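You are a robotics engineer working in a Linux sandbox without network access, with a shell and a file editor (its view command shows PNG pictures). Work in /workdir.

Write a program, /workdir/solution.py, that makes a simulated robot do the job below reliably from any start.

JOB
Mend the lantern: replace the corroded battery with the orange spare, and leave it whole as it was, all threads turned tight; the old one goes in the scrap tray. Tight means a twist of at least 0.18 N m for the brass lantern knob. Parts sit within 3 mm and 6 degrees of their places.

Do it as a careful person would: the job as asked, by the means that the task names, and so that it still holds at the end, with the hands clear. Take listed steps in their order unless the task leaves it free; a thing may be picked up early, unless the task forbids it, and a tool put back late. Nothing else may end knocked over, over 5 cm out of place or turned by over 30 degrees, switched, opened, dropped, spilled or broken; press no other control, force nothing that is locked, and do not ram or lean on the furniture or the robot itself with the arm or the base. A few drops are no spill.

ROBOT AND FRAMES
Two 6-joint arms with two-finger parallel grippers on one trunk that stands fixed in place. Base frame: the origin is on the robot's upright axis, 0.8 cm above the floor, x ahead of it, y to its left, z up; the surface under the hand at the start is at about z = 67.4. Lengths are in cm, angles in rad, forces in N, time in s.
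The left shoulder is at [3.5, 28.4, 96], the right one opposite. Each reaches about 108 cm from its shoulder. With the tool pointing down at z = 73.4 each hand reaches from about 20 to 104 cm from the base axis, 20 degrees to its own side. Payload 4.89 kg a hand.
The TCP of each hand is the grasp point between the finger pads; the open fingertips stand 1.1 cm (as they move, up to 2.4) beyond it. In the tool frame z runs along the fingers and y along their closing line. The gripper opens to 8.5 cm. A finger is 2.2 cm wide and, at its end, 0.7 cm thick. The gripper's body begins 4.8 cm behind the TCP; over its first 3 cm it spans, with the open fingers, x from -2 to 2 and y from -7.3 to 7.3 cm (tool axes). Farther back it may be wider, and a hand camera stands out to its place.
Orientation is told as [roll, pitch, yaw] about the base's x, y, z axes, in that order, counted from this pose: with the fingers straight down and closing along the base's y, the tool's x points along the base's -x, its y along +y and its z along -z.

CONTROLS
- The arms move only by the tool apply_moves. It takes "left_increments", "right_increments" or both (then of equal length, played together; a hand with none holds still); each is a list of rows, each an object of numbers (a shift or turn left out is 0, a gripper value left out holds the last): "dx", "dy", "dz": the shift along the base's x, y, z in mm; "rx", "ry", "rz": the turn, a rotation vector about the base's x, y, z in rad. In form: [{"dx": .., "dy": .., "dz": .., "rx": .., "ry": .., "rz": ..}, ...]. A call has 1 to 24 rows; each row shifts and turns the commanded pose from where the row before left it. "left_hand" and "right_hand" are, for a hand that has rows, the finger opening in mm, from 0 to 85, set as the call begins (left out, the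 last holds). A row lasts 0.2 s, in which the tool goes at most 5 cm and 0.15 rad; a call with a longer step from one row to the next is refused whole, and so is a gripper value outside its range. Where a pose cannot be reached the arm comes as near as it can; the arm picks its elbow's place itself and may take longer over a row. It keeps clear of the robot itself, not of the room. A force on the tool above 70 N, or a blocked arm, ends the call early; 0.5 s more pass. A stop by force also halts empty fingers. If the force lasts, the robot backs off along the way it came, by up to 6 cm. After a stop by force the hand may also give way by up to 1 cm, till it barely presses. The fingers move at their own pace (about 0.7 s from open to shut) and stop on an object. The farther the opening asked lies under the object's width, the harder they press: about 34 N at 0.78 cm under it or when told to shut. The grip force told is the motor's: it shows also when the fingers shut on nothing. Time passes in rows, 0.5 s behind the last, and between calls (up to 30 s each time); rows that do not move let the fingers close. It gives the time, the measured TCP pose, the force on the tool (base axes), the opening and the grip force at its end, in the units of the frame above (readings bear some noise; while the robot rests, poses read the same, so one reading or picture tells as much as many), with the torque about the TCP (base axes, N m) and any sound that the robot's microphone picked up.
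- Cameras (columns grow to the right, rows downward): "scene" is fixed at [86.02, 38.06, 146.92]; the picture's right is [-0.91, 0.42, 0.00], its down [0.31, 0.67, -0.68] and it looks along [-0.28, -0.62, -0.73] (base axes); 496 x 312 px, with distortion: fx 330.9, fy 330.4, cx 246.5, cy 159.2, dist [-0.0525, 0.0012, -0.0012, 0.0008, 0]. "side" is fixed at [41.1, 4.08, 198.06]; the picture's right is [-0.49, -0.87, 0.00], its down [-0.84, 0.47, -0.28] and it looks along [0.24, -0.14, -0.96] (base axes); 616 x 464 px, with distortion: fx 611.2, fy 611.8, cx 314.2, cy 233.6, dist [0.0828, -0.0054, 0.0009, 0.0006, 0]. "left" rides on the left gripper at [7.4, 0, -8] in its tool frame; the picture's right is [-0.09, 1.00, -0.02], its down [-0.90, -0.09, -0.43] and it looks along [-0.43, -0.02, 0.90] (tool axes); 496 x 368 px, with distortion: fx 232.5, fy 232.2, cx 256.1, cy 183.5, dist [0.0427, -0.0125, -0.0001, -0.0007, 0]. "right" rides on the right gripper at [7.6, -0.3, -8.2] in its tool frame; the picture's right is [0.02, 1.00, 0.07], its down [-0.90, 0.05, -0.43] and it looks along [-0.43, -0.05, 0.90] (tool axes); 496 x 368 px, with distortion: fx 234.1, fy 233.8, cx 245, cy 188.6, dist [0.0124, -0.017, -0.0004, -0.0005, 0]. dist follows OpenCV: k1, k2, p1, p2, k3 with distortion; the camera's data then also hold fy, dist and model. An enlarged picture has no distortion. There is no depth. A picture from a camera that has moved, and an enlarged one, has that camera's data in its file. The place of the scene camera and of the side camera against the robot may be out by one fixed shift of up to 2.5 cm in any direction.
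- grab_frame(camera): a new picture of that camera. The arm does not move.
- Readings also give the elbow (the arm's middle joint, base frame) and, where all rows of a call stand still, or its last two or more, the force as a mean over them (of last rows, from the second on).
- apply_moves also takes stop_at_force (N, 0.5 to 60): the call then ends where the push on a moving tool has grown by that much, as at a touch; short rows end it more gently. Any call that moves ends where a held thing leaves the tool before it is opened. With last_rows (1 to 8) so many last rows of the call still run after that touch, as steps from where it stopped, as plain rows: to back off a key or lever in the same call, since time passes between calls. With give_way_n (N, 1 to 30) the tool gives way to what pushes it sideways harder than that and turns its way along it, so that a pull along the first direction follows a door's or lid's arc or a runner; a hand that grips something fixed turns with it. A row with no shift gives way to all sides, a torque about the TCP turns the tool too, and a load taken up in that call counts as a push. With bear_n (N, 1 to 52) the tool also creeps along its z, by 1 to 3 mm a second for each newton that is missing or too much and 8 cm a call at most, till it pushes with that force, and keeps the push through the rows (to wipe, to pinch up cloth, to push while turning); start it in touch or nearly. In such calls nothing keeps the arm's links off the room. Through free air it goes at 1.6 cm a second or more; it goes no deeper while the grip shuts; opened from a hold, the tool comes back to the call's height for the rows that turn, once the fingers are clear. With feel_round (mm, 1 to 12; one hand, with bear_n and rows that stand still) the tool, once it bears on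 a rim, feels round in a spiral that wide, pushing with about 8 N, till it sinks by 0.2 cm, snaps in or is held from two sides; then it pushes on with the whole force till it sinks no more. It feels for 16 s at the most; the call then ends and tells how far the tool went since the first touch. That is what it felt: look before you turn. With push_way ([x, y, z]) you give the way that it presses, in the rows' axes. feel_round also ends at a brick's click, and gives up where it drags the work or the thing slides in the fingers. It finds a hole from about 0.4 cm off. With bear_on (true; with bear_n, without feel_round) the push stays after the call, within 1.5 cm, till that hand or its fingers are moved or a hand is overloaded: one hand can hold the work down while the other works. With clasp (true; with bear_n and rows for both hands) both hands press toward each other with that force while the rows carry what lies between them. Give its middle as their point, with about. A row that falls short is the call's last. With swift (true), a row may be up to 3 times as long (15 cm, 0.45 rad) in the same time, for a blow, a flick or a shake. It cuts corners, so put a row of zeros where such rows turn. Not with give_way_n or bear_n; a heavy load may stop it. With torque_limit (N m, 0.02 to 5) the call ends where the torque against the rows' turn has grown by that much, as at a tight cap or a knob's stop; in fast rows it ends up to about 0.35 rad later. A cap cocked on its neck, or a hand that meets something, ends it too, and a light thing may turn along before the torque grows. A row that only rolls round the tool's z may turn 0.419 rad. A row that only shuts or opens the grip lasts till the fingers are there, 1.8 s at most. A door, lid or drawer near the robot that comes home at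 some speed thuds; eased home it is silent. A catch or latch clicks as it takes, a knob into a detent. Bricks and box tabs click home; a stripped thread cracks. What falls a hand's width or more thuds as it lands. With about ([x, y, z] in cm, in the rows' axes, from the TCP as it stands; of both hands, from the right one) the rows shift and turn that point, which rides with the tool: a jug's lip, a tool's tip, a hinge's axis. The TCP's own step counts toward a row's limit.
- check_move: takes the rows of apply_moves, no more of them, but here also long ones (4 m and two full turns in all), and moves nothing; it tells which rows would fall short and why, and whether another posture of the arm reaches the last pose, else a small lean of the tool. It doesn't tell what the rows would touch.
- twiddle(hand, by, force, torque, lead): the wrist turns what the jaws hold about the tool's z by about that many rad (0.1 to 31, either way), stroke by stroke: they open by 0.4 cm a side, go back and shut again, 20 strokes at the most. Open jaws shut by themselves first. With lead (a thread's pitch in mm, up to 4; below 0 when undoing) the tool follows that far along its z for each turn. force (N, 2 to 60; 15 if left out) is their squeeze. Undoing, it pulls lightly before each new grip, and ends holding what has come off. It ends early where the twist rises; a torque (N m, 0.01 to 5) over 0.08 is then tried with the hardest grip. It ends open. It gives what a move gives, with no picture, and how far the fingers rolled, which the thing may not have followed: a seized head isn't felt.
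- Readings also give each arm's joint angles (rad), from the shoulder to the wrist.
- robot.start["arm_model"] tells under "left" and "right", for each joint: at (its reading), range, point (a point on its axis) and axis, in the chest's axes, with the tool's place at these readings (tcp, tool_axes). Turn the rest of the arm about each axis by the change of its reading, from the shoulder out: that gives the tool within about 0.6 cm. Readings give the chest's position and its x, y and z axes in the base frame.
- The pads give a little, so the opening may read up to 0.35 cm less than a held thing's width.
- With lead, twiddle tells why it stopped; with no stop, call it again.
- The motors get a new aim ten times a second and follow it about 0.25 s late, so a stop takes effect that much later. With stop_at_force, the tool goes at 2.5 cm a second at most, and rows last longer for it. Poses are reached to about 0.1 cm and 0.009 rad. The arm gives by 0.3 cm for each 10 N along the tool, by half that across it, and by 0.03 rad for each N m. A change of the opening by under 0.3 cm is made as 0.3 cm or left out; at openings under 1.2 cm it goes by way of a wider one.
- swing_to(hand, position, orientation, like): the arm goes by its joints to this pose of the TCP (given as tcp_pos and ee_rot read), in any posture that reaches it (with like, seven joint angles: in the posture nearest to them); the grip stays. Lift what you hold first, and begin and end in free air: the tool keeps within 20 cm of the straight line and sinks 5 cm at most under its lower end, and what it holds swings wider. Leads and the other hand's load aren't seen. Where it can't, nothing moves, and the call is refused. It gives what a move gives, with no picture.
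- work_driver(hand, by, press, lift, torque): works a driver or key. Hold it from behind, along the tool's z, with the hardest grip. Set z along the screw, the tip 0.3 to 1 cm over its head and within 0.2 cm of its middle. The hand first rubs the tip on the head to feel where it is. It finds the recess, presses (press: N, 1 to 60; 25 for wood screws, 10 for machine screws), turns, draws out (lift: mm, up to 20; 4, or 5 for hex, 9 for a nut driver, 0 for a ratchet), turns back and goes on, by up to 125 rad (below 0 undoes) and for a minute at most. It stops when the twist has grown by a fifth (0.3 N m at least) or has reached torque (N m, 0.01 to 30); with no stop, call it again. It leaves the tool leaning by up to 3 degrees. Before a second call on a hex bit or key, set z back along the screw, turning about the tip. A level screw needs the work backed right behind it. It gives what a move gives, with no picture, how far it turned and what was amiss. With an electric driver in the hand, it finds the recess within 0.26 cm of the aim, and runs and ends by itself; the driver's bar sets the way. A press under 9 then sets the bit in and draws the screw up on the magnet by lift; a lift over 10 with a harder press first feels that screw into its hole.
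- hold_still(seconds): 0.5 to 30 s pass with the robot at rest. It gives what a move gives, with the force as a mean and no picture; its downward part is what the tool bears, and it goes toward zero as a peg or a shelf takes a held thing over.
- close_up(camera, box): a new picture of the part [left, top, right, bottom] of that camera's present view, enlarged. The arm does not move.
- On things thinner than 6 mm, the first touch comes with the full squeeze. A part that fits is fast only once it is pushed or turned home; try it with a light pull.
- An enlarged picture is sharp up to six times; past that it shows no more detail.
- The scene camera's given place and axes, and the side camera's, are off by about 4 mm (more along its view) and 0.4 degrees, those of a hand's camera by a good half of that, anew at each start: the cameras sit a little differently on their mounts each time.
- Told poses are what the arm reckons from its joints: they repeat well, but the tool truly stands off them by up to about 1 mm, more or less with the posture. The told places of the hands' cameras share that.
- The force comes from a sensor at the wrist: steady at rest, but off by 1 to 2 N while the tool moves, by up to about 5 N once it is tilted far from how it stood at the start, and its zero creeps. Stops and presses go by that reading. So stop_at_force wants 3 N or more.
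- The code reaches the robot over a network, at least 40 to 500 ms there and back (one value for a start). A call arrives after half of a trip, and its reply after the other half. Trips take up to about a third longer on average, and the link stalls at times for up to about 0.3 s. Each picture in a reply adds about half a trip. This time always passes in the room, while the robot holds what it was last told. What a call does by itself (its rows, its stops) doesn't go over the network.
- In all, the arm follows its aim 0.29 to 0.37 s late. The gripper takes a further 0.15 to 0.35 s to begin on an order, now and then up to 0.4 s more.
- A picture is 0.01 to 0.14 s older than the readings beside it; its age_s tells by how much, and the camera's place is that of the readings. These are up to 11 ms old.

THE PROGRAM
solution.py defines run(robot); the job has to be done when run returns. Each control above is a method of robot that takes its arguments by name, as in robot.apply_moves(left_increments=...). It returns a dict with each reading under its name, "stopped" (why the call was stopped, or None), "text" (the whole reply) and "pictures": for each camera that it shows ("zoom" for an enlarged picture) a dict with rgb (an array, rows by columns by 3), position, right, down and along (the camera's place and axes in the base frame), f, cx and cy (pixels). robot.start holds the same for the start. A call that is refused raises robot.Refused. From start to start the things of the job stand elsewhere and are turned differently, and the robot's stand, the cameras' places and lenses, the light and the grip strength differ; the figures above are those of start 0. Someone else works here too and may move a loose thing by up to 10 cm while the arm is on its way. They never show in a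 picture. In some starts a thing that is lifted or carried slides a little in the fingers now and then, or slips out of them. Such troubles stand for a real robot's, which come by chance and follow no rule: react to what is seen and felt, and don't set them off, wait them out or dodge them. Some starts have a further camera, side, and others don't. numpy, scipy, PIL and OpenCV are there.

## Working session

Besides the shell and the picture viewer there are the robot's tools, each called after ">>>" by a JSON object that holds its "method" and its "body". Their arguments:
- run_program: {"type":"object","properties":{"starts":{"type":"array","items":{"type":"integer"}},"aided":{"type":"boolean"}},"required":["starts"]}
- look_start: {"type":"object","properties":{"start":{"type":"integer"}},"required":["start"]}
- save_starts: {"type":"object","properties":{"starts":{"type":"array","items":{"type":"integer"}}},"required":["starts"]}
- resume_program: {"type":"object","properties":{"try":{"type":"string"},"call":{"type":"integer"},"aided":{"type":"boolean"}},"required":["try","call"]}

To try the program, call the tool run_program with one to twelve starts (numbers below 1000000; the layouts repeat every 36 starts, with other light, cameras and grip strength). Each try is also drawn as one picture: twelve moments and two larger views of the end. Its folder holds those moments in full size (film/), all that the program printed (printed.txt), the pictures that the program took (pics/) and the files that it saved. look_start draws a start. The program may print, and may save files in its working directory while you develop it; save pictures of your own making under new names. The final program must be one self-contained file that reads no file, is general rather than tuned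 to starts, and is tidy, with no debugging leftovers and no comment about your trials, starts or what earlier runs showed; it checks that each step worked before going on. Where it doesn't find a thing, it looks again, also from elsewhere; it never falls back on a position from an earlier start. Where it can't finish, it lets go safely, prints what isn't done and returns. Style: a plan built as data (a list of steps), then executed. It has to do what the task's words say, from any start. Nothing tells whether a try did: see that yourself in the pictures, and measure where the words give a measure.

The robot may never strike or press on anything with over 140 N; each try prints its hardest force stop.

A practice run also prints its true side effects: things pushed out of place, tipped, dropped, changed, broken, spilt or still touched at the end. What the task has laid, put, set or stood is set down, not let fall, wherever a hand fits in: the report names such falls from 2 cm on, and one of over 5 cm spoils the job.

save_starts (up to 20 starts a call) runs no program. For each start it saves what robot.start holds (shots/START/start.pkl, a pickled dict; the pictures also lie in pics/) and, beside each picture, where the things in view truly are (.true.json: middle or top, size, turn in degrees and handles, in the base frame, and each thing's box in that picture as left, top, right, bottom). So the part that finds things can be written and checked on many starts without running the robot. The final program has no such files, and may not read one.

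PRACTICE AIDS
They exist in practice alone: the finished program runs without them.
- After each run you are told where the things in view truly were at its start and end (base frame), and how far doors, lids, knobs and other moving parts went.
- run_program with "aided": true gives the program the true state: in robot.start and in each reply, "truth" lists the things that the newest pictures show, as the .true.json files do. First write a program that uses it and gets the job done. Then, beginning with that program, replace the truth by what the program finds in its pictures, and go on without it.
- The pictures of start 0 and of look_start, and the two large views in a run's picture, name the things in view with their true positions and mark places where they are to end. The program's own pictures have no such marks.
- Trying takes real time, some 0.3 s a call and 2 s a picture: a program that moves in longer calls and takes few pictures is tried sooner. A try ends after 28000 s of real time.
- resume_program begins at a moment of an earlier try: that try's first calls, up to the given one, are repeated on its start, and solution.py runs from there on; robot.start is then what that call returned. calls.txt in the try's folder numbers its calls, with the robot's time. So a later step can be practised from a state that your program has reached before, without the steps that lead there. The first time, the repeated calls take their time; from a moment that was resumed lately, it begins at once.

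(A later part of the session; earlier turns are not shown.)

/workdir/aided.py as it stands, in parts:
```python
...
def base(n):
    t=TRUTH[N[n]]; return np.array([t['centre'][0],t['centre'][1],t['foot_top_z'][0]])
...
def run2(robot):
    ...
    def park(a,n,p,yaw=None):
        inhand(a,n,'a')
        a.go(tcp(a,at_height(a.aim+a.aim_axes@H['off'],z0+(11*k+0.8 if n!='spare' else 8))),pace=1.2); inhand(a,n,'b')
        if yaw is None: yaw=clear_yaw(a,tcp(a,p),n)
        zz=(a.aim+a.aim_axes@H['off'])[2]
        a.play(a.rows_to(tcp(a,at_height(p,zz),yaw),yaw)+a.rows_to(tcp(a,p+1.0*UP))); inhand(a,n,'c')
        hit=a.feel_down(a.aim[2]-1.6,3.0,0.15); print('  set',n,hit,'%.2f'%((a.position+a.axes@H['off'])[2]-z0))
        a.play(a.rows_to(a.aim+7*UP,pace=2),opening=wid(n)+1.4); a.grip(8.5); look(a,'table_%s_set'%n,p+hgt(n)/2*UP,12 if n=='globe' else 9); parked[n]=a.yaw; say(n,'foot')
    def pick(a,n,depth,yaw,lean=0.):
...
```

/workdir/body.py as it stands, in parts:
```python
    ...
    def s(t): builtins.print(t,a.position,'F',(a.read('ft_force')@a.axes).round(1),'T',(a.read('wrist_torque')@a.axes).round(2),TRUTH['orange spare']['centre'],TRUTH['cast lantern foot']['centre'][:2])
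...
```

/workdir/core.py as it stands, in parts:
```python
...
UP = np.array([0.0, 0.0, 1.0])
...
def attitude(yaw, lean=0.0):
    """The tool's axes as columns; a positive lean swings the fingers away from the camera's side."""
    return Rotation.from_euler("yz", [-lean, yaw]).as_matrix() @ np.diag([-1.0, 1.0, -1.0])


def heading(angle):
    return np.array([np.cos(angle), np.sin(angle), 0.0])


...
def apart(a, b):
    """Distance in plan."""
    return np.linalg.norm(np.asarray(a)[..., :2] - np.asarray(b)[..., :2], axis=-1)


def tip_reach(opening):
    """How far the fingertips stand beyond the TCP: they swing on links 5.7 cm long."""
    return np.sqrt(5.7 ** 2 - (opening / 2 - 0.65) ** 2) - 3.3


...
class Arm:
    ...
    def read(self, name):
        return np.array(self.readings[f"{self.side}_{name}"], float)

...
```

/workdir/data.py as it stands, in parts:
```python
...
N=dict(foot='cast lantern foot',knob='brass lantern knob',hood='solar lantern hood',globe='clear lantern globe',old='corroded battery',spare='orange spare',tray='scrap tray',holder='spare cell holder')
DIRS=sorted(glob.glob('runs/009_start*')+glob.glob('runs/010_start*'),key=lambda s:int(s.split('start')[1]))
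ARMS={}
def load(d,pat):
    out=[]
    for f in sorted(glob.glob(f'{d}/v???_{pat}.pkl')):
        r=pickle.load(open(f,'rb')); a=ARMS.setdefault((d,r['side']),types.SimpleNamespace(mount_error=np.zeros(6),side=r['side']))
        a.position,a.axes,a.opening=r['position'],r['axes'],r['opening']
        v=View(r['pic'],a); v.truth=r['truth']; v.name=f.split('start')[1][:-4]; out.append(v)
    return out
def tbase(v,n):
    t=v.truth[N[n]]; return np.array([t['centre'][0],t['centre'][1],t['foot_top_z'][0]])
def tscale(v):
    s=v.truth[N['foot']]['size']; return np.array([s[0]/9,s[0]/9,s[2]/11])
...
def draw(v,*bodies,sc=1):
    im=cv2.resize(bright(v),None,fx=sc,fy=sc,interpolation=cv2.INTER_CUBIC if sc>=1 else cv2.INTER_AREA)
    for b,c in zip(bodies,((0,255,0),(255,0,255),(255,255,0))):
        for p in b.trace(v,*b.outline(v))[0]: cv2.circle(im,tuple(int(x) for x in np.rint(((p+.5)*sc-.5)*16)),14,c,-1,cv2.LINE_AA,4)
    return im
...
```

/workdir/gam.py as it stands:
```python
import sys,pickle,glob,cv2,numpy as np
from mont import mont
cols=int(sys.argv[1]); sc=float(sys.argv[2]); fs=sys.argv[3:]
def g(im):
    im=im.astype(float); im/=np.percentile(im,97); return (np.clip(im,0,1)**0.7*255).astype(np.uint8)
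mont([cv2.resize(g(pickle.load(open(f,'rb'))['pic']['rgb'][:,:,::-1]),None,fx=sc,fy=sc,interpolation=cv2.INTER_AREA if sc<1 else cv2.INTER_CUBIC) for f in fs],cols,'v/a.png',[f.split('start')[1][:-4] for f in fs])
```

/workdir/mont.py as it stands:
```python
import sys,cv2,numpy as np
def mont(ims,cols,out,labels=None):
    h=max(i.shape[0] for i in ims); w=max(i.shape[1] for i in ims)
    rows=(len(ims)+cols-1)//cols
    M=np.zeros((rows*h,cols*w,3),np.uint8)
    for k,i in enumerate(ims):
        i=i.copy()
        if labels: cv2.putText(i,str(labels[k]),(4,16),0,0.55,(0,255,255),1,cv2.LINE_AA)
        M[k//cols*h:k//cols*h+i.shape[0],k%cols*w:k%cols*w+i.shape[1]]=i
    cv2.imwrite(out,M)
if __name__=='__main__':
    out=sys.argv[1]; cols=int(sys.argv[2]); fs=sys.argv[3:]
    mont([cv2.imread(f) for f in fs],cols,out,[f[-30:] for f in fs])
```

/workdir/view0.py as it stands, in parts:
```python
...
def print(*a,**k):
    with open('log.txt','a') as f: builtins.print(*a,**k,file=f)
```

View /workdir/v/a.png

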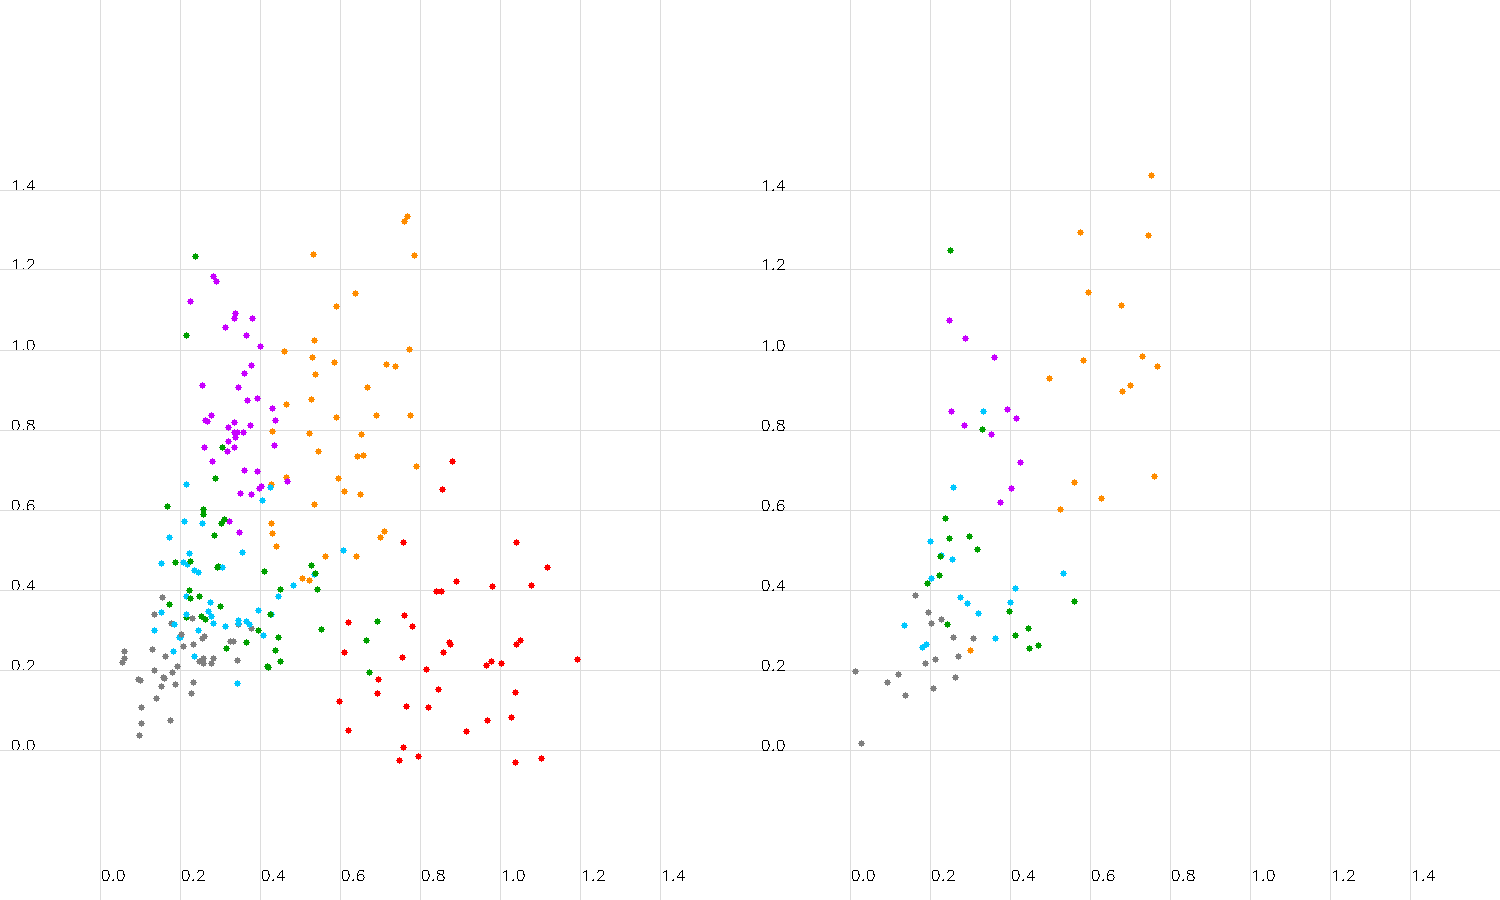

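```bash
cd /workdir && cat > vision.py <<'E'


# ---------------------------------------------------------------- pictures

SLANTS = 12


def values_at(image, pixels):
    """The image's values at a table of pixels; NaN outside it."""
    return cv2.remap(image, pixels.astype(np.float32), None, cv2.INTER_LINEAR, borderValue=(np.nan,) * 4)


def blur(image, width):
    return cv2.GaussianBlur(image, (0, 0), width)


def plan_grid(middle, reach, step):
    """Level points round the middle; `reach` is one half width, or one for x and one for y."""
    x, y = np.meshgrid(*(step * np.arange(-(r // step), r // step + 1) for r in np.ones(2) * reach), indexing="ij")
    return middle + np.dstack([x, y, 0 * x])


class View:
    """An enlarged picture of a hand camera."""

    def __init__(self, picture, arm):
        self.arm, self.picture = arm, picture
        self.tool_place, self.tool_axes, self.opening = arm.position, arm.axes, arm.opening
        self.colours = picture["rgb"].astype(np.float32)
        self.tones = np.log(self.colours + 8)

    @property
    def camera(self):
        """The camera's place and axes, corrected for how it truly sits on its bracket."""
        axes = np.column_stack([self.picture[k] for k in ("right", "down", "along")])
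        shift, turn = self.arm.mount_error.reshape(2, 3)
        return self.picture["position"] + axes @ shift, axes @ Rotation.from_rotvec(turn).as_matrix()

    def project(self, points):
        place, axes = self.camera
        seen = (points - place) @ axes
        return self.picture["f"] * seen[..., :2] / seen[..., 2:].clip(0.1) + [self.picture["cx"], self.picture["cy"]]

    def sample(self, image, points):
        return values_at(image, self.project(points))

    def shows(self, point, margin=0):
        frame = np.array(self.colours.shape[1::-1])
        return bool(np.all(abs(self.project(point) - frame / 2) < frame / 2 + margin))

    def pixel_size(self, point):
        return np.linalg.norm(point - self.camera[0]) / self.picture["f"]

    def in_fingers(self, points):
        x, y, z = np.moveaxis((points - self.tool_place) @ self.tool_axes, -1, 0)
        behind, outward = tip_reach(self.opening) + 0.1 - z, abs(y) - self.opening / 2
        return (behind > 0) & (outward > 0.05) & (outward < 0.9 + behind) & (abs(x) < 1.2 + 0.5 * (outward > 0.7))

    @cached_property
    def orange(self):
        """How much each pixel's red exceeds its green and its green its blue."""
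        return -np.diff(blur(self.tones, 1.5)).max(axis=2)

    @cached_property
    def edges(self):
        """For each of SLANTS directions, how clearly an edge runs that way at each pixel; 0 is chance."""
        x, y = np.meshgrid(*[np.arange(-9.0, 10.0)] * 2)
        strength = []
        for slant in np.arange(SLANTS) * np.pi / SLANTS:
            along, across = x * np.cos(slant) + y * np.sin(slant), y * np.cos(slant) - x * np.sin(slant)
            slope = cv2.filter2D(self.tones, -1, across * np.exp(-across ** 2 / 2.5 - along ** 2 / 32))
            strength.append(np.sqrt(cv2.transform(slope * slope, np.ones((1, 3)))))
        strength = np.array(strength)
        usual = blur(strength.mean(axis=0), 5) + 0.5 * np.median(strength[:, ::4, ::4]) + 1e-6
        return strength ** 2 / (strength ** 2 + 2 * usual ** 2) - 0.2

    def edges_near(self, pixels, along, reach):
        """For each pixel of an outline: the edge next to it, the direction across that, and a weight."""
        across = along[:, ::-1] * [-1, 1]
        steps = np.arange(-reach - 2, reach + 2.1, 0.25)
        strips = np.mean([values_at(self.colours, (pixels + shift * along)[:, None] + steps[:, None] * across[:, None])
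                          for shift in range(-4, 5)], axis=0)
        slope = np.linalg.norm(ndimage.gaussian_filter1d(strips, 3, axis=1, order=1), axis=2)
        slope = np.where(np.isnan(slope).any(axis=1, keepdims=True), 0.0, slope)
        peaks = slope * (slope == ndimage.maximum_filter1d(slope, 5, axis=1))
        best = np.argmax(np.sqrt(peaks) * np.exp(-(steps / reach) ** 2), axis=1)
        strength = peaks[np.arange(len(best)), best]
        return pixels + steps[best, None] * across, across, strength / (strength + 0.2)


# ---------------------------------------------------------------- round things

@dataclass(frozen=True)
class Drum:
    """A cylinder about a thing's axis. One without height is a circle drawn on the thing."""
    radius: float
    bottom: float
    top: float
    dome: float = 0.0
    clear: bool = False
    orange: int = 0

    def raised(self, by):
        return replace(self, bottom=self.bottom + by, top=self.top + by)

    def lines(self, eye):
        """Points and directions of its rims and flanks, seen from the eye."""
        angles = np.linspace(0, 2 * np.pi, int(14 + 10 * self.radius), endpoint=False)
        outward = np.column_stack([np.cos(angles), np.sin(angles), 0 * angles])
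        rise = np.arctan2(self.dome * (-outward @ eye).clip(0), self.radius * abs(eye[2] - self.top))[:, None]
        yield self.radius * np.cos(rise) * outward + (self.top + self.dome * np.sin(rise)) * UP, np.cross(UP, outward)
        if self.top > self.bottom:
            yield self.radius * outward + self.bottom * UP, np.cross(UP, outward)
            distance = np.hypot(*eye[:2])
            count = int(6 * (self.top - self.bottom) * max(distance - self.radius, 0) / np.linalg.norm(eye))
            heights = np.linspace(self.bottom, self.top, count + 2)[1:-1, None]
            for side in (-1, 1) if count else ():
                flank = heading(np.arctan2(eye[1], eye[0]) + side * np.arccos(self.radius / distance))
                yield self.radius * flank + heights * UP, np.tile(UP, (count, 1))


@dataclass
class Body:
    """A stack of drums somewhere: the middle of its underside, its scale along its axes, and those axes."""
    drums: list
    base: np.ndarray
    scale: np.ndarray
    axes: np.ndarray = field(default_factory=lambda: np.eye(3))

    def spread(self, points):
        return (points * self.scale) @ self.axes.T

    def outline(self, view):
        """Points and directions of the lines that the view can see, in the body's own frame."""
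        eye = (view.camera[0] - self.base) @ self.axes / self.scale
        points, ways = map(np.vstack, zip(*(line for drum in self.drums for line in drum.lines(eye))))
        rays = points + np.geomspace(0.005, 0.8, 40)[:, None, None] * (eye - points)
        radii, heights = np.hypot(rays[..., 0], rays[..., 1]), rays[..., 2]
        hidden = view.in_fingers(self.base + self.spread(rays))
        for drum in self.drums:
            if not drum.clear:
                hidden |= (radii < drum.radius - 0.02) & (heights > drum.bottom) & (heights < drum.top)
        shown = ~hidden.any(axis=0)
        return points[shown], ways[shown]

    def trace(self, view, points, ways):
        """The pixels of an outline and its unit directions in the picture."""
        pixels = view.project(self.base + self.spread(points))
        along = view.project(self.base + self.spread(points + 0.01 * ways)) - pixels
        return pixels, along / np.linalg.norm(along, axis=1, keepdims=True)

    def likeness(self, view, bases):
        """How well the picture's edges and colours bear the body out, for a table of bases near its own."""
        points, ways = self.outline(view)
        along = self.trace(view, points, ways)[1]
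        slants = np.rint(np.arctan2(along[:, 1], along[:, 0]) * SLANTS / np.pi).astype(int) % SLANTS
        x, y = np.moveaxis(np.rint(view.project(bases[:, :, None] + self.spread(points))).astype(int), -1, 0)
        _, height, width = view.edges.shape
        inside = (x >= 0) & (x < width) & (y >= 0) & (y < height)
        score = np.sum(inside * view.edges[slants, y * inside, x * inside], axis=-1) / (len(points) + 5)
        colours = [drum.orange * view.sample(view.orange, bases + self.spread(z * UP))
                   for drum in self.drums if drum.orange for z in np.linspace(drum.bottom, drum.top, 4)]
        if colours:
            score = score * np.clip(np.nan_to_num(np.max(colours[:4], axis=0) + colours[-1]) / 0.3, 0.2, 1.0)
        return score

    def likeness_map(self, view, grid):
        """The likeness for each base of a wide grid, worked out tile by tile."""
        scores = np.zeros(grid.shape[:2])
        for i, j in np.ndindex(*-(-np.array(scores.shape) // 32)):
            tile = np.s_[32 * i:32 * i + 32, 32 * j:32 * j + 32]
            body = replace(self, base=grid[tile].mean(axis=(0, 1)))
            if view.shows(body.base, margin=60):
                scores[tile] = body.likeness(view, grid[tile])
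        return scores

    def best_near(self, view, reach):
        """The best likeness within level reach of the base, and the body moved there."""
        grid = plan_grid(self.base, reach, 1.5 * view.pixel_size(self.base))
        scores = self.likeness_map(view, grid)
        return scores.max(), replace(self, base=grid.reshape(-1, 3)[scores.argmax()])


def fit(sightings, posed, spreads, known=lambda body: []):
    """Fits the body posed(changes) to the edges next to the (view, body) sightings.

    `spreads` are the changes' likely sizes; `known` gives further misses that ought to be zero.
    """
    def misses(guess):
        body = posed(guess * spreads)
        gaps = np.concatenate([weights * np.sum((view.project(body.base + body.spread(points)) - edges) * across, axis=1)
                               for view, points, edges, across, weights in matches])
        return np.r_[guess / 2, known(body), tolerance * np.sign(gaps) * np.sqrt(np.log1p((gaps / tolerance) ** 2))]

    guess = np.zeros(len(spreads))
    for reach, tolerance in ((2.5, 2.0), (2.5, 0.6), (2.0, 0.5), (1.5, 0.4)):
        matches = []
        for view, body in sightings:
            points, ways = body.outline(view)
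            matches.append((view, points, *view.edges_near(*body.trace(view, points, ways), reach)))
        guess = least_squares(misses, guess, max_nfev=20).x
        sightings = [(view, posed(guess * spreads)) for view, _ in sightings]
    return posed(guess * spreads)


def calibrate(views, lantern, hood_top=None):
    """Fits the lantern's place and size together with the camera's seat on its bracket."""
    arm, first_error = views[0].arm, views[0].arm.mount_error
    sizes = [replace(lantern, scale=np.array([wide, wide, high]))
             for wide in np.arange(0.91, 1.1, 0.03) for high in np.arange(0.83, 1.1, 0.04)]
    lantern = max(sizes, key=lambda body: body.best_near(views[0], 1.0)[0])
    sightings = [(view, lantern.best_near(view, 1.2)[1]) for view in views]

    def posed(change):
        arm.mount_error = change[5:]
        return replace(lantern, base=lantern.base + change[:3], scale=lantern.scale + change[[3, 3, 4]])

    def known(body):
        return [] if hood_top is None else [(body.base[2] + 9.7 * body.scale[2] - hood_top) / 0.01]

    return fit(sightings, posed, np.repeat([1.0, 0.05, 0.2, 0.004], [3, 2, 3, 3]), known)


FOOT = [Drum(4.5, 0.0, 0.85)]
SPIGOT = [Drum(2.2, 1.4, 2.2)]
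KNOB = [Drum(1.08, 0.0, 1.34, dome=0.35)]
HOOD = [Drum(2.6, 0.54, 2.1), Drum(2.38, 2.1, 2.1), Drum(1.15, 2.1, 2.1), Drum(0.31, 2.1, 2.1)]
GLOBE = [Drum(2.5, 0.0, 6.8, clear=True), Drum(2.3, 0.0, 6.8, clear=True)]
CELL = [Drum(0.63, 0.0, 4.75), Drum(0.25, 4.9, 4.9)]
SPARE = [Drum(0.63, 0.0, 3.85, orange=1), Drum(0.63, 3.85, 4.75, orange=-1), CELL[1]]
LANTERN = FOOT + [d.raised(7.6) for d in HOOD[:2]] + [d.raised(9.8) for d in KNOB]
E
sed -i '/^def calib/,$d' data.py
cat >> data.py <<'E'
def getcal(d):
    c=pickle.load(open(d+'/cal.pk','rb')); ARMS.setdefault((d,c[0]),types.SimpleNamespace(side=c[0])).mount_error=c[1]; return c
E
cat > t2.py <<'E'
from data import *
rng=np.random.default_rng(0)
for d in DIRS:
    V=load(d,'cal'); B=tbase(V[0],'foot'); S=tscale(V[0]); t=time.time()
    import re,os
    top=float(re.search(r'hood top ([\d.]+)',open(d+('/log.txt' if os.path.exists(d+'/log.txt') else '/printed.txt')).read()).group(1))
    for sub in([0,3,5,1],range(6)):
        V[0].arm.mount_error=np.zeros(6)
        b=calibrate([V[i] for i in sub],Body(LANTERN,B+rng.uniform(-.4,.4,3),np.ones(3)),top)
        print(d[-2:],(b.base-B).round(2),(b.scale/S)[1:].round(3),V[0].arm.mount_error.round(3),[round(float(b.likeness(v,b.base[None,None])),2) for v in V],'%.1f'%(time.time()-t))
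    pickle.dump((V[0].arm.side,V[0].arm.mount_error,b.base,b.scale,b.base-B),open(d+'/cal.pk','wb'))
E
python3 -W ignore t2.py
cat > t4.py <<'E'
from data import *
for d in DIRS:
    V=load(d,'survey'); out=''
    for n,dr,h in(('spare',SPARE,1.1),):
        B=tbase(V[-1],n); z=tbase(V[-1],'foot')[2]+0.2+h; t=time.time()
        G=plan_grid(np.array([84,8,z]),[24,58],0.15); b=Body(dr,B,np.array([1,1,.95]))
        M=np.array([ndimage.maximum_filter(b.likeness_map(v,G),5) for v in V])
        S=np.sort(M,0)[-2:].mean(0); near=apart(G,B)<1; far=apart(G,B)>(6 if n=='foot' else 1.5)
        out+=' | %s %.2f %.2f %s %s %.1fs'%(n,S[near].max(),S[far].max(),(G[far][S[far].argmax()]-B)[:2].round(),M[:,near].max(1).round(2),time.time()-t)
    print(d[-2:],out)
E
python3 -W ignore t4.py
```

```text
t1 [ 0.05  0.01 -0.01] [1.001 0.998] [-0.199  0.027  0.028 -0.001  0.004 -0.011] [0.61, 0.6, 0.56, 0.55, 0.53, 0.57] 2.4
t1 [ 0.04 -0.01 -0.05] [1.003 1.003] [-0.188  0.082  0.007  0.001  0.003 -0.007] [0.61, 0.59, 0.6, 0.54, 0.57, 0.55] 3.3
t2 [ 0.04 -0.01  0.04] [1.001 1.005] [-0.122  0.134 -0.115  0.001  0.001  0.001] [0.58, 0.53, 0.57, 0.59, 0.58, 0.54] 2.3
t2 [ 0.04 -0.02  0.04] [1.003 1.005] [-0.105  0.144 -0.135  0.002 -0.     0.002] [0.58, 0.53, 0.58, 0.58, 0.59, 0.55] 3.1
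t3 [ 0.06 -0.05 -0.01] [0.996 1.006] [-0.036  0.045 -0.202 -0.001 -0.001 -0.001] [0.6, 0.57, 0.58, 0.6, 0.49, 0.51] 2.3
t3 [ 0.06 -0.06 -0.01] [0.998 1.006] [-0.031  0.064 -0.239  0.    -0.001  0.   ] [0.6, 0.57, 0.59, 0.6, 0.55, 0.52] 3.2
t4 [-0.02  0.02  0.04] [1.004 1.008] [-0.179 -0.225  0.014  0.001 -0.001 -0.001] [0.57, 0.54, 0.54, 0.56, 0.5, 0.54] 2.3
t4 [-0.01  0.03  0.07] [1.002 1.005] [-0.2   -0.251  0.035 -0.     0.    -0.003] [0.56, 0.54, 0.56, 0.56, 0.54, 0.54] 3.1
t5 [ 0.1  -0.12  0.08] [1.002 1.003] [-0.002 -0.048 -0.227  0.001  0.    -0.004] [0.63, 0.58, 0.59, 0.6, 0.61, 0.58] 2.3
t5 [ 0.09 -0.12  0.06] [1.001 1.006] [-0.011 -0.035 -0.217  0.002  0.001 -0.004] [0.63, 0.58, 0.61, 0.6, 0.63, 0.58] 3.1
t6 [ 0.01 -0.06  0.  ] [1.    1.007] [ 0.104  0.087 -0.08   0.003  0.001 -0.   ] [0.62, 0.55, 0.6, 0.59, 0.58, 0.55] 2.2
t6 [ 0.   -0.07 -0.01] [1.001 1.009] [ 0.108  0.094 -0.096  0.003  0.     0.001] [0.62, 0.55, 0.61, 0.58, 0.6, 0.54] 3.0
t7 [ 0.01 -0.04  0.02] [0.995 1.002] [-0.143  0.025  0.24   0.001 -0.    -0.   ] [0.58, 0.6, 0.56, 0.65, 0.6, 0.58] 2.2
t7 [ 0.02 -0.03  0.04] [0.994 1.   ] [-0.157  0.007  0.25  -0.     0.001 -0.001] [0.58, 0.59, 0.59, 0.65, 0.6, 0.58] 3.0
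t8 [ 0.04 -0.    0.1 ] [1.003 0.996] [-0.405 -0.109 -0.059 -0.002  0.001 -0.002] [0.56, 0.52, 0.57, 0.59, 0.55, 0.53] 2.3
t8 [ 0.03 -0.01  0.1 ] [1.004 0.997] [-0.391 -0.096 -0.079 -0.002  0.    -0.001] [0.57, 0.53, 0.57, 0.58, 0.56, 0.53] 3.1
t9 [ 0.   -0.14 -0.12] [1.007 1.004] [-0.05  -0.1   -0.238  0.    -0.002  0.001] [0.55, 0.57, 0.52, 0.61, 0.54, 0.56] 2.3
t9 [ 0.01 -0.13 -0.11] [1.006 1.003] [-0.063 -0.118 -0.215 -0.    -0.001  0.   ] [0.55, 0.57, 0.56, 0.6, 0.55, 0.55] 3.1
10 [-0.07 -0.07  0.07] [1.002 1.008] [-0.022  0.094  0.14  -0.    -0.003  0.002] [0.61, 0.61, 0.63, 0.63, 0.62, 0.59] 2.3
10 [-0.06 -0.06  0.07] [1.002 1.008] [-0.028  0.092  0.142 -0.    -0.003  0.002] [0.61, 0.61, 0.63, 0.64, 0.62, 0.59] 3.0
11 [-0.01 -0.05  0.06] [0.997 0.998] [-0.341 -0.032  0.157  0.001  0.001  0.006] [0.55, 0.53, 0.56, 0.54, 0.51, 0.5] 2.3
11 [-0.01 -0.04  0.08] [0.996 0.996] [-0.349 -0.037  0.176  0.001  0.002  0.005] [0.55, 0.52, 0.57, 0.54, 0.51, 0.49] 3.1
12 [-0.01  0.03  0.05] [0.995 0.998] [ 0.095  0.062  0.368 -0.001 -0.001 -0.004] [0.59, 0.61, 0.58, 0.61, 0.6, 0.6] 2.4
12 [-0.    0.03  0.05] [0.995 0.997] [ 0.089  0.049  0.369 -0.001 -0.    -0.005] [0.59, 0.61, 0.59, 0.61, 0.61, 0.6] 3.1
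13 [-0.01  0.01  0.04] [1.001 0.999] [-0.029  0.067  0.285  0.002 -0.     0.001] [0.62, 0.58, 0.59, 0.62, 0.59, 0.58] 2.3
13 [-0.    0.    0.04] [1.002 0.999] [ 0.001  0.067  0.258  0.002 -0.001  0.   ] [0.61, 0.57, 0.62, 0.61, 0.61, 0.56] 3.1
14 [-0.07  0.09 -0.01] [0.998 0.994] [ 0.138 -0.001  0.469 -0.    -0.002 -0.002] [0.59, 0.58, 0.61, 0.62, 0.59, 0.55] 2.3
14 [-0.08  0.09 -0.02] [0.999 0.995] [ 0.125  0.001  0.462 -0.    -0.002 -0.001] [0.59, 0.59, 0.62, 0.62, 0.6, 0.53] 3.1
t1  | spare 0.23 0.21 [ 16. -49.] [0.17 0.15 0.   0.18 0.28 0.  ] 7.1s
t2  | spare 0.24 0.19 [ 15. -57.] [0.27 0.22 0.18 0.21 0.   0.  ] 7.4s
t3  | spare 0.20 0.20 [ 16. -47.] [0.   0.23 0.18 0.   0.   0.  ] 6.6s
t4  | spare 0.30 0.17 [  6. -18.] [0.22 0.31 0.29 0.01 0.   0.  ] 7.4s
t5  | spare 0.20 0.22 [ 33. -35.] [0.   0.27 0.12 0.   0.   0.  ] 7.1s
t6  | spare 0.29 0.18 [ 18. -50.] [0.16 0.17 0.27 0.32 0.   0.  ] 7.3s
t7  | spare 0.29 0.21 [-1. -1.] [0.24 0.26 0.02 0.23 0.32 0.  ] 7.6s
t8  | spare 0.25 0.21 [ 19. -43.] [0.22 0.23 0.27 0.   0.   0.  ] 7.3s
t9  | spare 0.03 0.17 [ -8. -12.] [0.03 0.03 0.02 0.02 0.02 0.  ] 6.4s
10  | spare 0.22 0.21 [ 27. -48.] [0.   0.23 0.21 0.   0.   0.  ] 7.0s
11  | spare 0.30 0.15 [ 12. -40.] [0.28 0.32 0.   0.22 0.01 0.  ] 6.5s
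12  | spare 0.32 0.21 [11. 17.] [0.32 0.14 0.32 0.   0.   0.  ] 7.2s
13  | spare 0.33 0.19 [ 5. 23.] [0.33 0.32 0.3  0.   0.   0.  ] 6.9s
14  | spare 0.34 0.24 [ 1. -1.] [0.2  0.33 0.35 0.01 0.   0.  ] 6.8s
```

```bash
cd /workdir && cat > t6.py <<'E'
from data import *
import sys
SH=dict(knob=KNOB,hood=HOOD,globe=GLOBE,spare=SPARE,old=CELL)
for n in sys.argv[1:]:
  ims=[];nm=[];E=[]
  for d in DIRS:
    side,err,base,scale,off=getcal(d)
    for v in load(d,'pick_%s_table'%n)+load(d,'table_%s_set'%n):
        B=tbase(v,n)+off; b=Body(SH[n],B,scale); t=time.time()
        G=plan_grid(B,7,1.5*v.pixel_size(B)); S=b.likeness_map(v,G); near=apart(G,B)<0.4; far=apart(G,B)>0.7
        b=replace(b,base=G.reshape(-1,3)[S.argmax()])
        f=fit([(v,b)],lambda c:replace(b,base=b.base+c),np.array([1,1,1e-3]))
        E.append(((f.base-B)@v.tool_axes)[:2])
        print(v.name,'%.2f %.2f'%(S[near].max(),S[far].max()),E[-1].round(2),'%.1f'%(time.time()-t),v.truth[N[n]]['tilt'])
        if len(ims)<12: ims.append(draw(v,f,sc=1.5)[60:-60,170:-170]); nm.append(v.name)
  print(np.mean(E,0),np.std(E,0))
  mont(ims,4,'v/%s.png'%n,nm)
E
python3 -W ignore t6.py globe hood > /tmp/o1 & python3 -W ignore t6.py spare knob old > /tmp/o2; wait; cat /tmp/o1 /tmp/o2 | sed 's/v0.._//; s/_table//; s/table_//' | paste - - - 
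```

```text
1/pick_globe 0.37 0.11 [-0.05 -0.05] 0.9 0	1/globe_set 0.37 0.10 [-0.02 -0.04] 0.9 0	2/pick_globe 0.28 0.10 [ 0.   -0.08] 0.9 0
2/globe_set 0.30 0.10 [ 0.03 -0.04] 0.9 0	3/pick_globe 0.32 0.11 [ 0.09 -0.01] 0.9 0	3/globe_set 0.35 0.11 [ 0.04 -0.03] 0.8 0
4/pick_globe 0.22 0.09 [ 0.04 -0.02] 0.9 0	4/globe_set 0.22 0.08 [ 0.04 -0.03] 0.9 0	5/pick_globe 0.31 0.11 [ 0.1 -0. ] 0.8 0
5/globe_set 0.30 0.11 [ 0.11 -0.03] 0.9 0	6/pick_globe 0.31 0.09 [-0.03  0.1 ] 0.9 0	6/globe_set 0.30 0.09 [-0.02  0.05] 0.9 0
7/globe_set 0.24 0.11 [0.05 0.09] 0.9 1	8/pick_globe 0.32 0.09 [ 0.03 -0.04] 0.9 0	8/globe_set 0.32 0.09 [ 0.04 -0.03] 0.9 0
9/globe_set 0.23 0.08 [-0.05  0.03] 0.9 0	10/pick_globe 0.27 0.11 [-0.03 -0.03] 0.9 0	10/globe_set 0.25 0.11 [-0.03 -0.02] 0.9 0
11/pick_globe 0.33 0.12 [ 0.   -0.04] 0.9 0	11/globe_set 0.33 0.11 [-0.08 -0.03] 0.9 0	12/pick_globe 0.33 0.13 [-0.01  0.03] 0.9 0
12/globe_set 0.34 0.12 [0.   0.03] 0.9 0	13/pick_globe 0.27 0.08 [0.02 0.02] 0.9 0	13/globe_set 0.27 0.09 [0.02 0.03] 0.9 0
14/globe_set 0.28 0.09 [ 0.03 -0.04] 1.0 0	[ 0.01218109 -0.0072901 ] [0.04536243 0.0434368 ]	1/pick_hood 0.53 0.10 [-0.04 -0.02] 1.2 0
1/hood_set 0.53 0.10 [-0.02  0.01] 1.2 0	2/pick_hood 0.52 0.09 [ 0.02 -0.01] 1.2 0	2/hood_set 0.51 0.10 [ 0.01 -0.  ] 1.2 0
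3/pick_hood 0.50 0.11 [-0.03  0.02] 1.2 0	3/hood_set 0.50 0.11 [-0.02  0.03] 1.2 0	4/pick_hood 0.45 0.11 [ 0.01 -0.  ] 1.3 0
4/hood_set 0.46 0.12 [-0.01  0.01] 1.2 0	5/pick_hood 0.52 0.10 [-0.01 -0.  ] 1.2 0	5/hood_set 0.51 0.11 [-0.01  0.01] 1.1 0
6/pick_hood 0.48 0.09 [-0.06  0.05] 1.1 0	6/hood_set 0.50 0.09 [-0.07  0.05] 1.2 0	7/hood_set 0.52 0.10 [0.01 0.02] 1.1 0
8/pick_hood 0.49 0.13 [0.08 0.02] 1.1 0	8/hood_set 0.48 0.13 [0.07 0.01] 1.1 0	9/hood_set 0.48 0.11 [0.04 0.03] 1.0 0
10/pick_hood 0.54 0.10 [-0.01  0.02] 1.1 0	10/hood_set 0.53 0.10 [-0.01  0.02] 1.1 0	11/pick_hood 0.48 0.11 [-0.02  0.  ] 1.1 0
11/hood_set 0.46 0.11 [-0.02  0.02] 1.1 0	12/pick_hood 0.53 0.09 [-0.05 -0.06] 1.1 0	12/hood_set 0.53 0.10 [-0.03 -0.04] 1.1 0
13/pick_hood 0.52 0.10 [-0.03  0.05] 1.2 0	13/hood_set 0.53 0.10 [-0.02  0.05] 1.2 0	14/hood_set 0.53 0.09 [-0.06 -0.03] 1.1 0
[-0.01091642  0.01055816] [0.03555273 0.02722867]	1/pick_spare 0.39 0.16 [-0.11 -0.04] 0.9 0	2/pick_spare 0.41 0.15 [-0.06  0.  ] 0.9 0
3/pick_spare 0.43 0.12 [-0.07  0.06] 0.9 0	4/pick_spare 0.41 0.15 [ 0.02 -0.05] 0.9 0	5/pick_spare 0.38 0.15 [ 0.03 -0.02] 0.8 0
6/pick_spare 0.43 0.14 [0.07 0.04] 0.8 0	7/pick_spare 0.34 0.18 [-0.1  -0.04] 0.9 0	7/spare_set 0.09 0.13 [ 0.84 -1.61] 0.8 90
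8/pick_spare 0.40 0.14 [ 0.06 -0.06] 0.9 0	9/pick_spare 0.29 0.28 [-0.62  0.16] 0.9 0	9/pick_spare 0.46 0.17 [0.07 0.06] 0.8 0
9/spare_set 0.44 0.21 [-0.04  0.2 ] 0.8 0	10/pick_spare 0.35 0.14 [-0.12  0.05] 0.8 0	11/pick_spare 0.40 0.16 [-0.09  0.02] 0.8 0
11/pick_spare 0.41 0.18 [0.01 0.06] 0.9 0	11/spare_set 0.40 0.19 [-0.08  0.01] 0.8 0	12/pick_spare 0.43 0.17 [-0.03 -0.  ] 0.8 0
13/pick_spare 0.38 0.12 [0.16 0.05] 0.8 0	14/pick_spare 0.29 0.24 [-0.43 -0.07] 0.9 0	14/spare_set 0.09 0.15 [0.99 0.55] 0.9 90
[ 0.02413418 -0.03059971] [0.34158041 0.38513732]	1/pick_knob 0.53 0.28 [0.02 0.04] 0.6 0	1/knob_set 0.50 0.28 [-0.01  0.03] 0.6 0
2/pick_knob 0.54 0.21 [-0.02  0.04] 0.6 0	2/knob_set 0.54 0.22 [-0.07  0.07] 0.6 0	3/pick_knob 0.56 0.22 [ 0.04 -0.04] 0.6 0
3/knob_set 0.58 0.21 [ 0.01 -0.02] 0.6 0	4/pick_knob 0.44 0.14 [ 0.08 -0.01] 0.6 0	4/knob_set 0.48 0.16 [ 0.11 -0.  ] 0.6 0
5/pick_knob 0.55 0.23 [-0.01  0.02] 0.6 0	5/knob_set 0.56 0.23 [-0.01  0.02] 0.6 0	6/pick_knob 0.55 0.23 [-0.04 -0.03] 0.5 0
6/knob_set 0.56 0.22 [-0.04 -0.01] 0.6 0	7/knob_set 0.47 0.18 [-0.01  0.05] 0.5 0	8/pick_knob 0.52 0.26 [0.   0.05] 0.5 0
8/knob_set 0.48 0.24 [0.02 0.02] 0.6 0	9/knob_set 0.42 0.15 [-0.12 -0.02] 0.6 0	10/pick_knob 0.56 0.22 [0.05 0.05] 0.6 0
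10/knob_set 0.53 0.20 [0.03 0.04] 0.6 0	11/pick_knob 0.47 0.18 [-0.01  0.09] 0.6 0	11/knob_set 0.48 0.17 [-0.   0.1] 0.6 0
12/pick_knob 0.47 0.18 [0.04 0.08] 0.6 0	12/knob_set 0.48 0.17 [0.05 0.08] 0.6 0	13/pick_knob 0.51 0.16 [0.04 0.01] 0.6 0
13/knob_set 0.48 0.17 [0.02 0.  ] 0.6 0	14/knob_set 0.53 0.21 [-0.02  0.03] 0.6 0	[0.0062361  0.02792631] [0.04560481 0.03804894]
2/pick_old 0.46 0.14 [0.09 0.01] 0.7 0	2/old_set 0.47 0.16 [-0.03 -0.01] 0.7 0	[0.03243036 0.00251234] [0.06069337 0.00993647]
```

```bash
cd /workdir
for s in 7 9 14 11; do echo == $s; grep -A12 'relay spare' runs/010_start$s/log.txt | cut -c1-260; done; python3 gam.py 4 0.75 $(for s in 7 9 14; do ls runs/010_start$s/v*spare* | sed -n '2,5p'; done)
```

```text
== 7
relay spare left 0.0
  hand spare a [ 0.02 -0.03  2.29] tilt 0 w 1.28 t 269.2
  hand spare b [ 0.07 -0.01  2.38] tilt 0 w 1.28 t 272.2
  hand spare c [ 0.07 -0.    2.35] tilt 0 w 1.28 t 275.1
  set spare False 6.36
   T spare [88.5, 3.0, 67.9] y-3.0 t90 | foot [83.1, -8.9, 72.1] y-63.0 t0
== 9
relay spare left 0.2
  hand spare a [0.19 0.07 2.53] tilt 1 w 1.3 t 218.6
  hand spare b [0.15 0.09 2.49] tilt 1 w 1.3 t 220.8
  hand spare c [0.08 0.01 2.54] tilt 1 w 1.3 t 222.7
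  set spare True -0.02
   T spare [85.2, 6.2, 75.0] y162.0 t0 | foot [85.9, -2.1, 78.0] y-97.0 t0
== 14
relay spare left 0.30000000000000004
  hand spare a [0.25 0.08 2.59] tilt 0 w 1.32 t 252.8
  hand spare b [0.2  0.07 2.54] tilt 0 w 1.32 t 255.1
  hand spare c [0.22 0.   2.58] tilt 0 w 1.32 t 257.3
  set spare False 6.32
   T spare [95.9, -8.8, 70.3] y48.0 t90 | foot [92.5, -18.1, 75.0] y-85.0 t0
== 11
relay spare left 0.0
  hand spare a [0.   0.01 2.6 ] tilt 0 w 1.22 t 254.8
  hand spare b [-0.03 -0.02  2.56] tilt 0 w 1.22 t 257.5
  hand spare c [-0.04 -0.04  2.58] tilt 0 w 1.22 t 259.8
  set spare True 0.06
   T spare [78.9, 2.7, 71.5] y-53.0 t0 | foot [78.5, -15.3, 74.5] y-114.0 t0
  hand spare a [0.01 0.   2.48] tilt 0 w 1.22 t 287.2
  hand spare b [0.05 0.01 2.49] tilt 0 w 1.22 t 292.0
  hand spare c [-0.01 -0.06  2.51] tilt 0 w 1.22 t 294.5
  fit spare True 0.02
   T spare [79.0, -14.2, 74.0] y-138.0 t0 | foot [78.5, -15.3, 74.5] y-114.0 t0
  hand globe a [0.03 0.   2.91] tilt 0 w 5.0 t 316.5
  hand globe b [-0.    0.02  2.95] tilt 0 w 5.0 t 320.2
```

View /workdir/v/a.png

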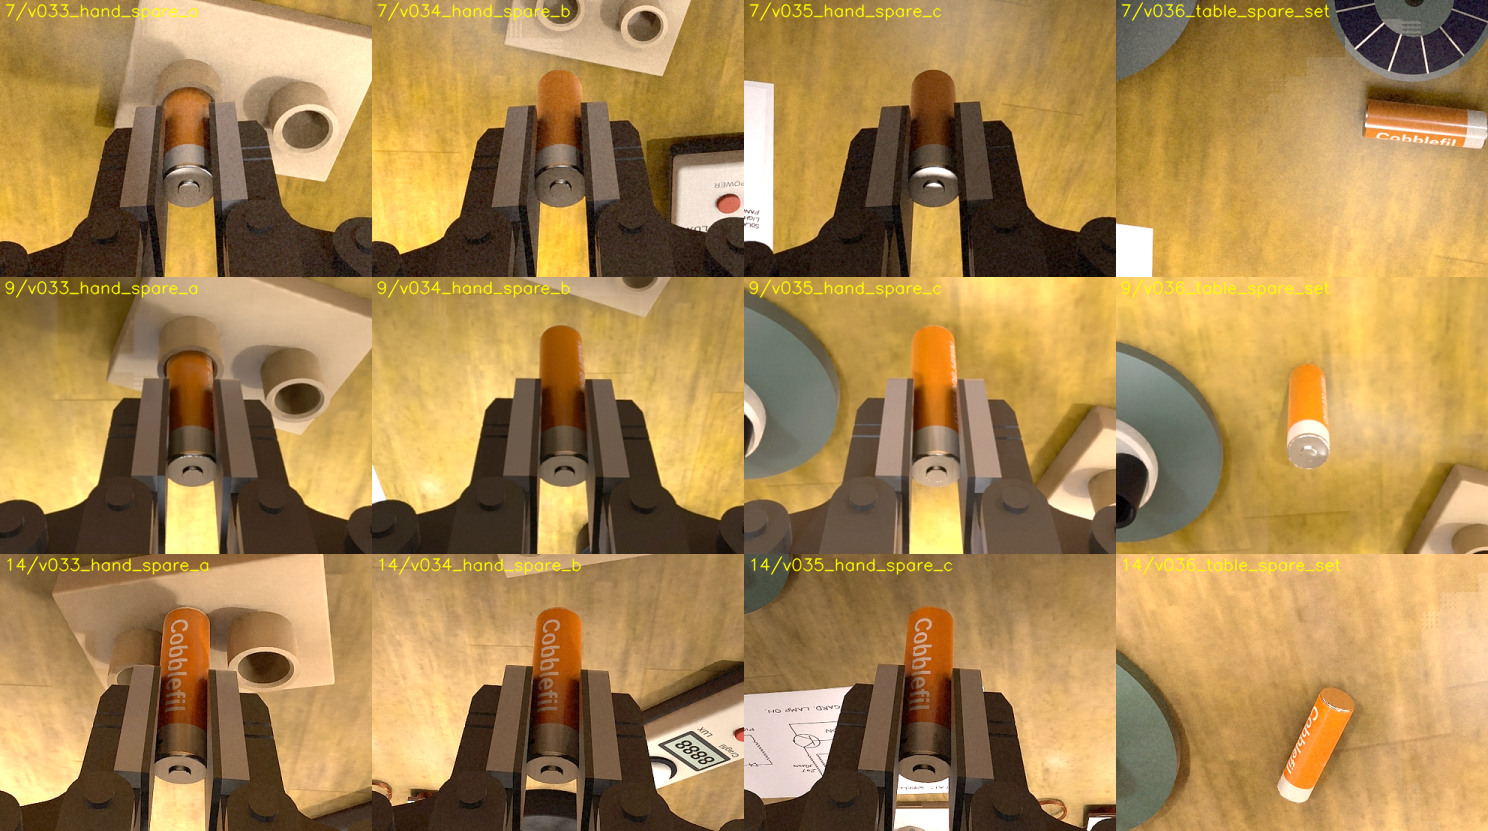

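```bash
cd /workdir && tail -12 runs/010_start7/calls.txt | cut -c1-330; cat runs/010_start7/printed.txt; python3 - <<'E'
from data import *
for s in (7,9,14):
  for v in load('runs/010_start%d'%s,'*spare*'): print(v.name,v.arm.side,v.tool_place,Rotation.from_matrix(v.tool_axes@attitude(0).T).as_euler('xyz').round(2),tbase(v,'foot'),tbase(v,'spare'))
E
```

```text
127 267.3 s apply_moves
128 269.2 s apply_moves
129 269.7 s close_up
130 272.2 s apply_moves
131 272.6 s close_up
132 275.1 s apply_moves
133 275.6 s close_up
134 279.1 s apply_moves
135 281.7 s apply_moves
136 284.1 s apply_moves
137 284.5 s close_up
138 286.1 s apply_moves
run2(robot)
         ~~~~^^^^^^^
  File "solution.py", line 360, in run2
    if S is not W: rest(S)
                   ~~~~^^^
  File "solution.py", line 240, in rest
    def rest(a): a.go(at_height(a.aim,max(a.aim[2],z0+17))); a.go(np.array([48,48 if a is L else -48,z0+30]),0.,0.)
                 ~~~~^^^^^^^^^^^^^^^^^^^^^^^^^^^^^^^^^^^^^^
  File "solution.py", line 170, in go
    raise Trouble(f"the {self.side} arm fell short of its aim")
<run_path>.Trouble: the left arm fell short of its aim

7/v032_pick_spare_table left [86.29 13.97 79.84] [ 0.   -0.   -0.03] [83.1 -8.9 67.2] [86.3 13.8 68.2]
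7/v033_hand_spare_a left [86.31 13.82 72.79] [ 0.   -0.   -0.03] [83.1 -8.9 67.2] [86.3 13.8 68.2]
7/v034_hand_spare_b left [86.36 13.8  79.78] [ 0.   -0.   -0.03] [83.1 -8.9 67.2] [86.3 13.8 75.2]
7/v035_hand_spare_c left [88.36  0.31 79.75] [ 0.   -0.    0.09] [83.1 -8.9 67.2] [88.3  0.3 75.2]
7/v036_table_spare_set left [88.16  0.44 83.32] [-0.   -0.01  0.09] [83.1 -8.9 67.2] [88.5  3.  67.1]
9/v032_pick_spare_table left [93.46 11.2  85.63] [ 0.   -0.2  -0.19] [85.9 -2.1 72.6] [93.8 11.1 73.7]
9/v033_hand_spare_a left [93.47 11.19 78.62] [ 0.   -0.2  -0.19] [85.9 -2.1 72.6] [93.8 11.2 73.7]
9/v034_hand_spare_b left [93.44 11.17 85.47] [ 0.   -0.2  -0.19] [85.9 -2.1 72.6] [93.8 11.2 80.6]
9/v035_hand_spare_c left [84.89  6.3  78.51] [ 0.   -0.2  -0.26] [85.9 -2.1 72.6] [85.3  6.2 73.6]
9/v036_table_spare_set left [84.9  6.3 84.5] [ 0.   -0.19 -0.27] [85.9 -2.1 72.6] [85.2  6.2 72.6]
9/v037_pick_spare_table right [84.18  4.89 87.86] [ 0.    0.   -1.07] [85.9 -2.1 72.6] [85.2  6.2 72.6]
14/v032_pick_spare_table left [97.34 10.97 82.58] [ 0.   -0.3  -0.18] [ 92.5 -18.1  69.7] [97.7 11.  70.8]
14/v033_hand_spare_a left [97.17 11.02 75.65] [ 0.   -0.3  -0.19] [ 92.5 -18.1  69.7] [97.7 11.  70.8]
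14/v034_hand_spare_b left [97.15 11.03 82.49] [ 0.   -0.3  -0.19] [ 92.5 -18.1  69.7] [97.7 11.  77.6]
14/v035_hand_spare_c left [92.58 -6.09 82.53] [-0.01 -0.3  -0.37] [ 92.5 -18.1  69.7] [93.1 -6.3 77.7]
14/v036_table_spare_set left [92.39 -5.97 86.06] [ 0.   -0.31 -0.37] [ 92.5 -18.1  69.7] [95.9 -8.8 69.5]
```

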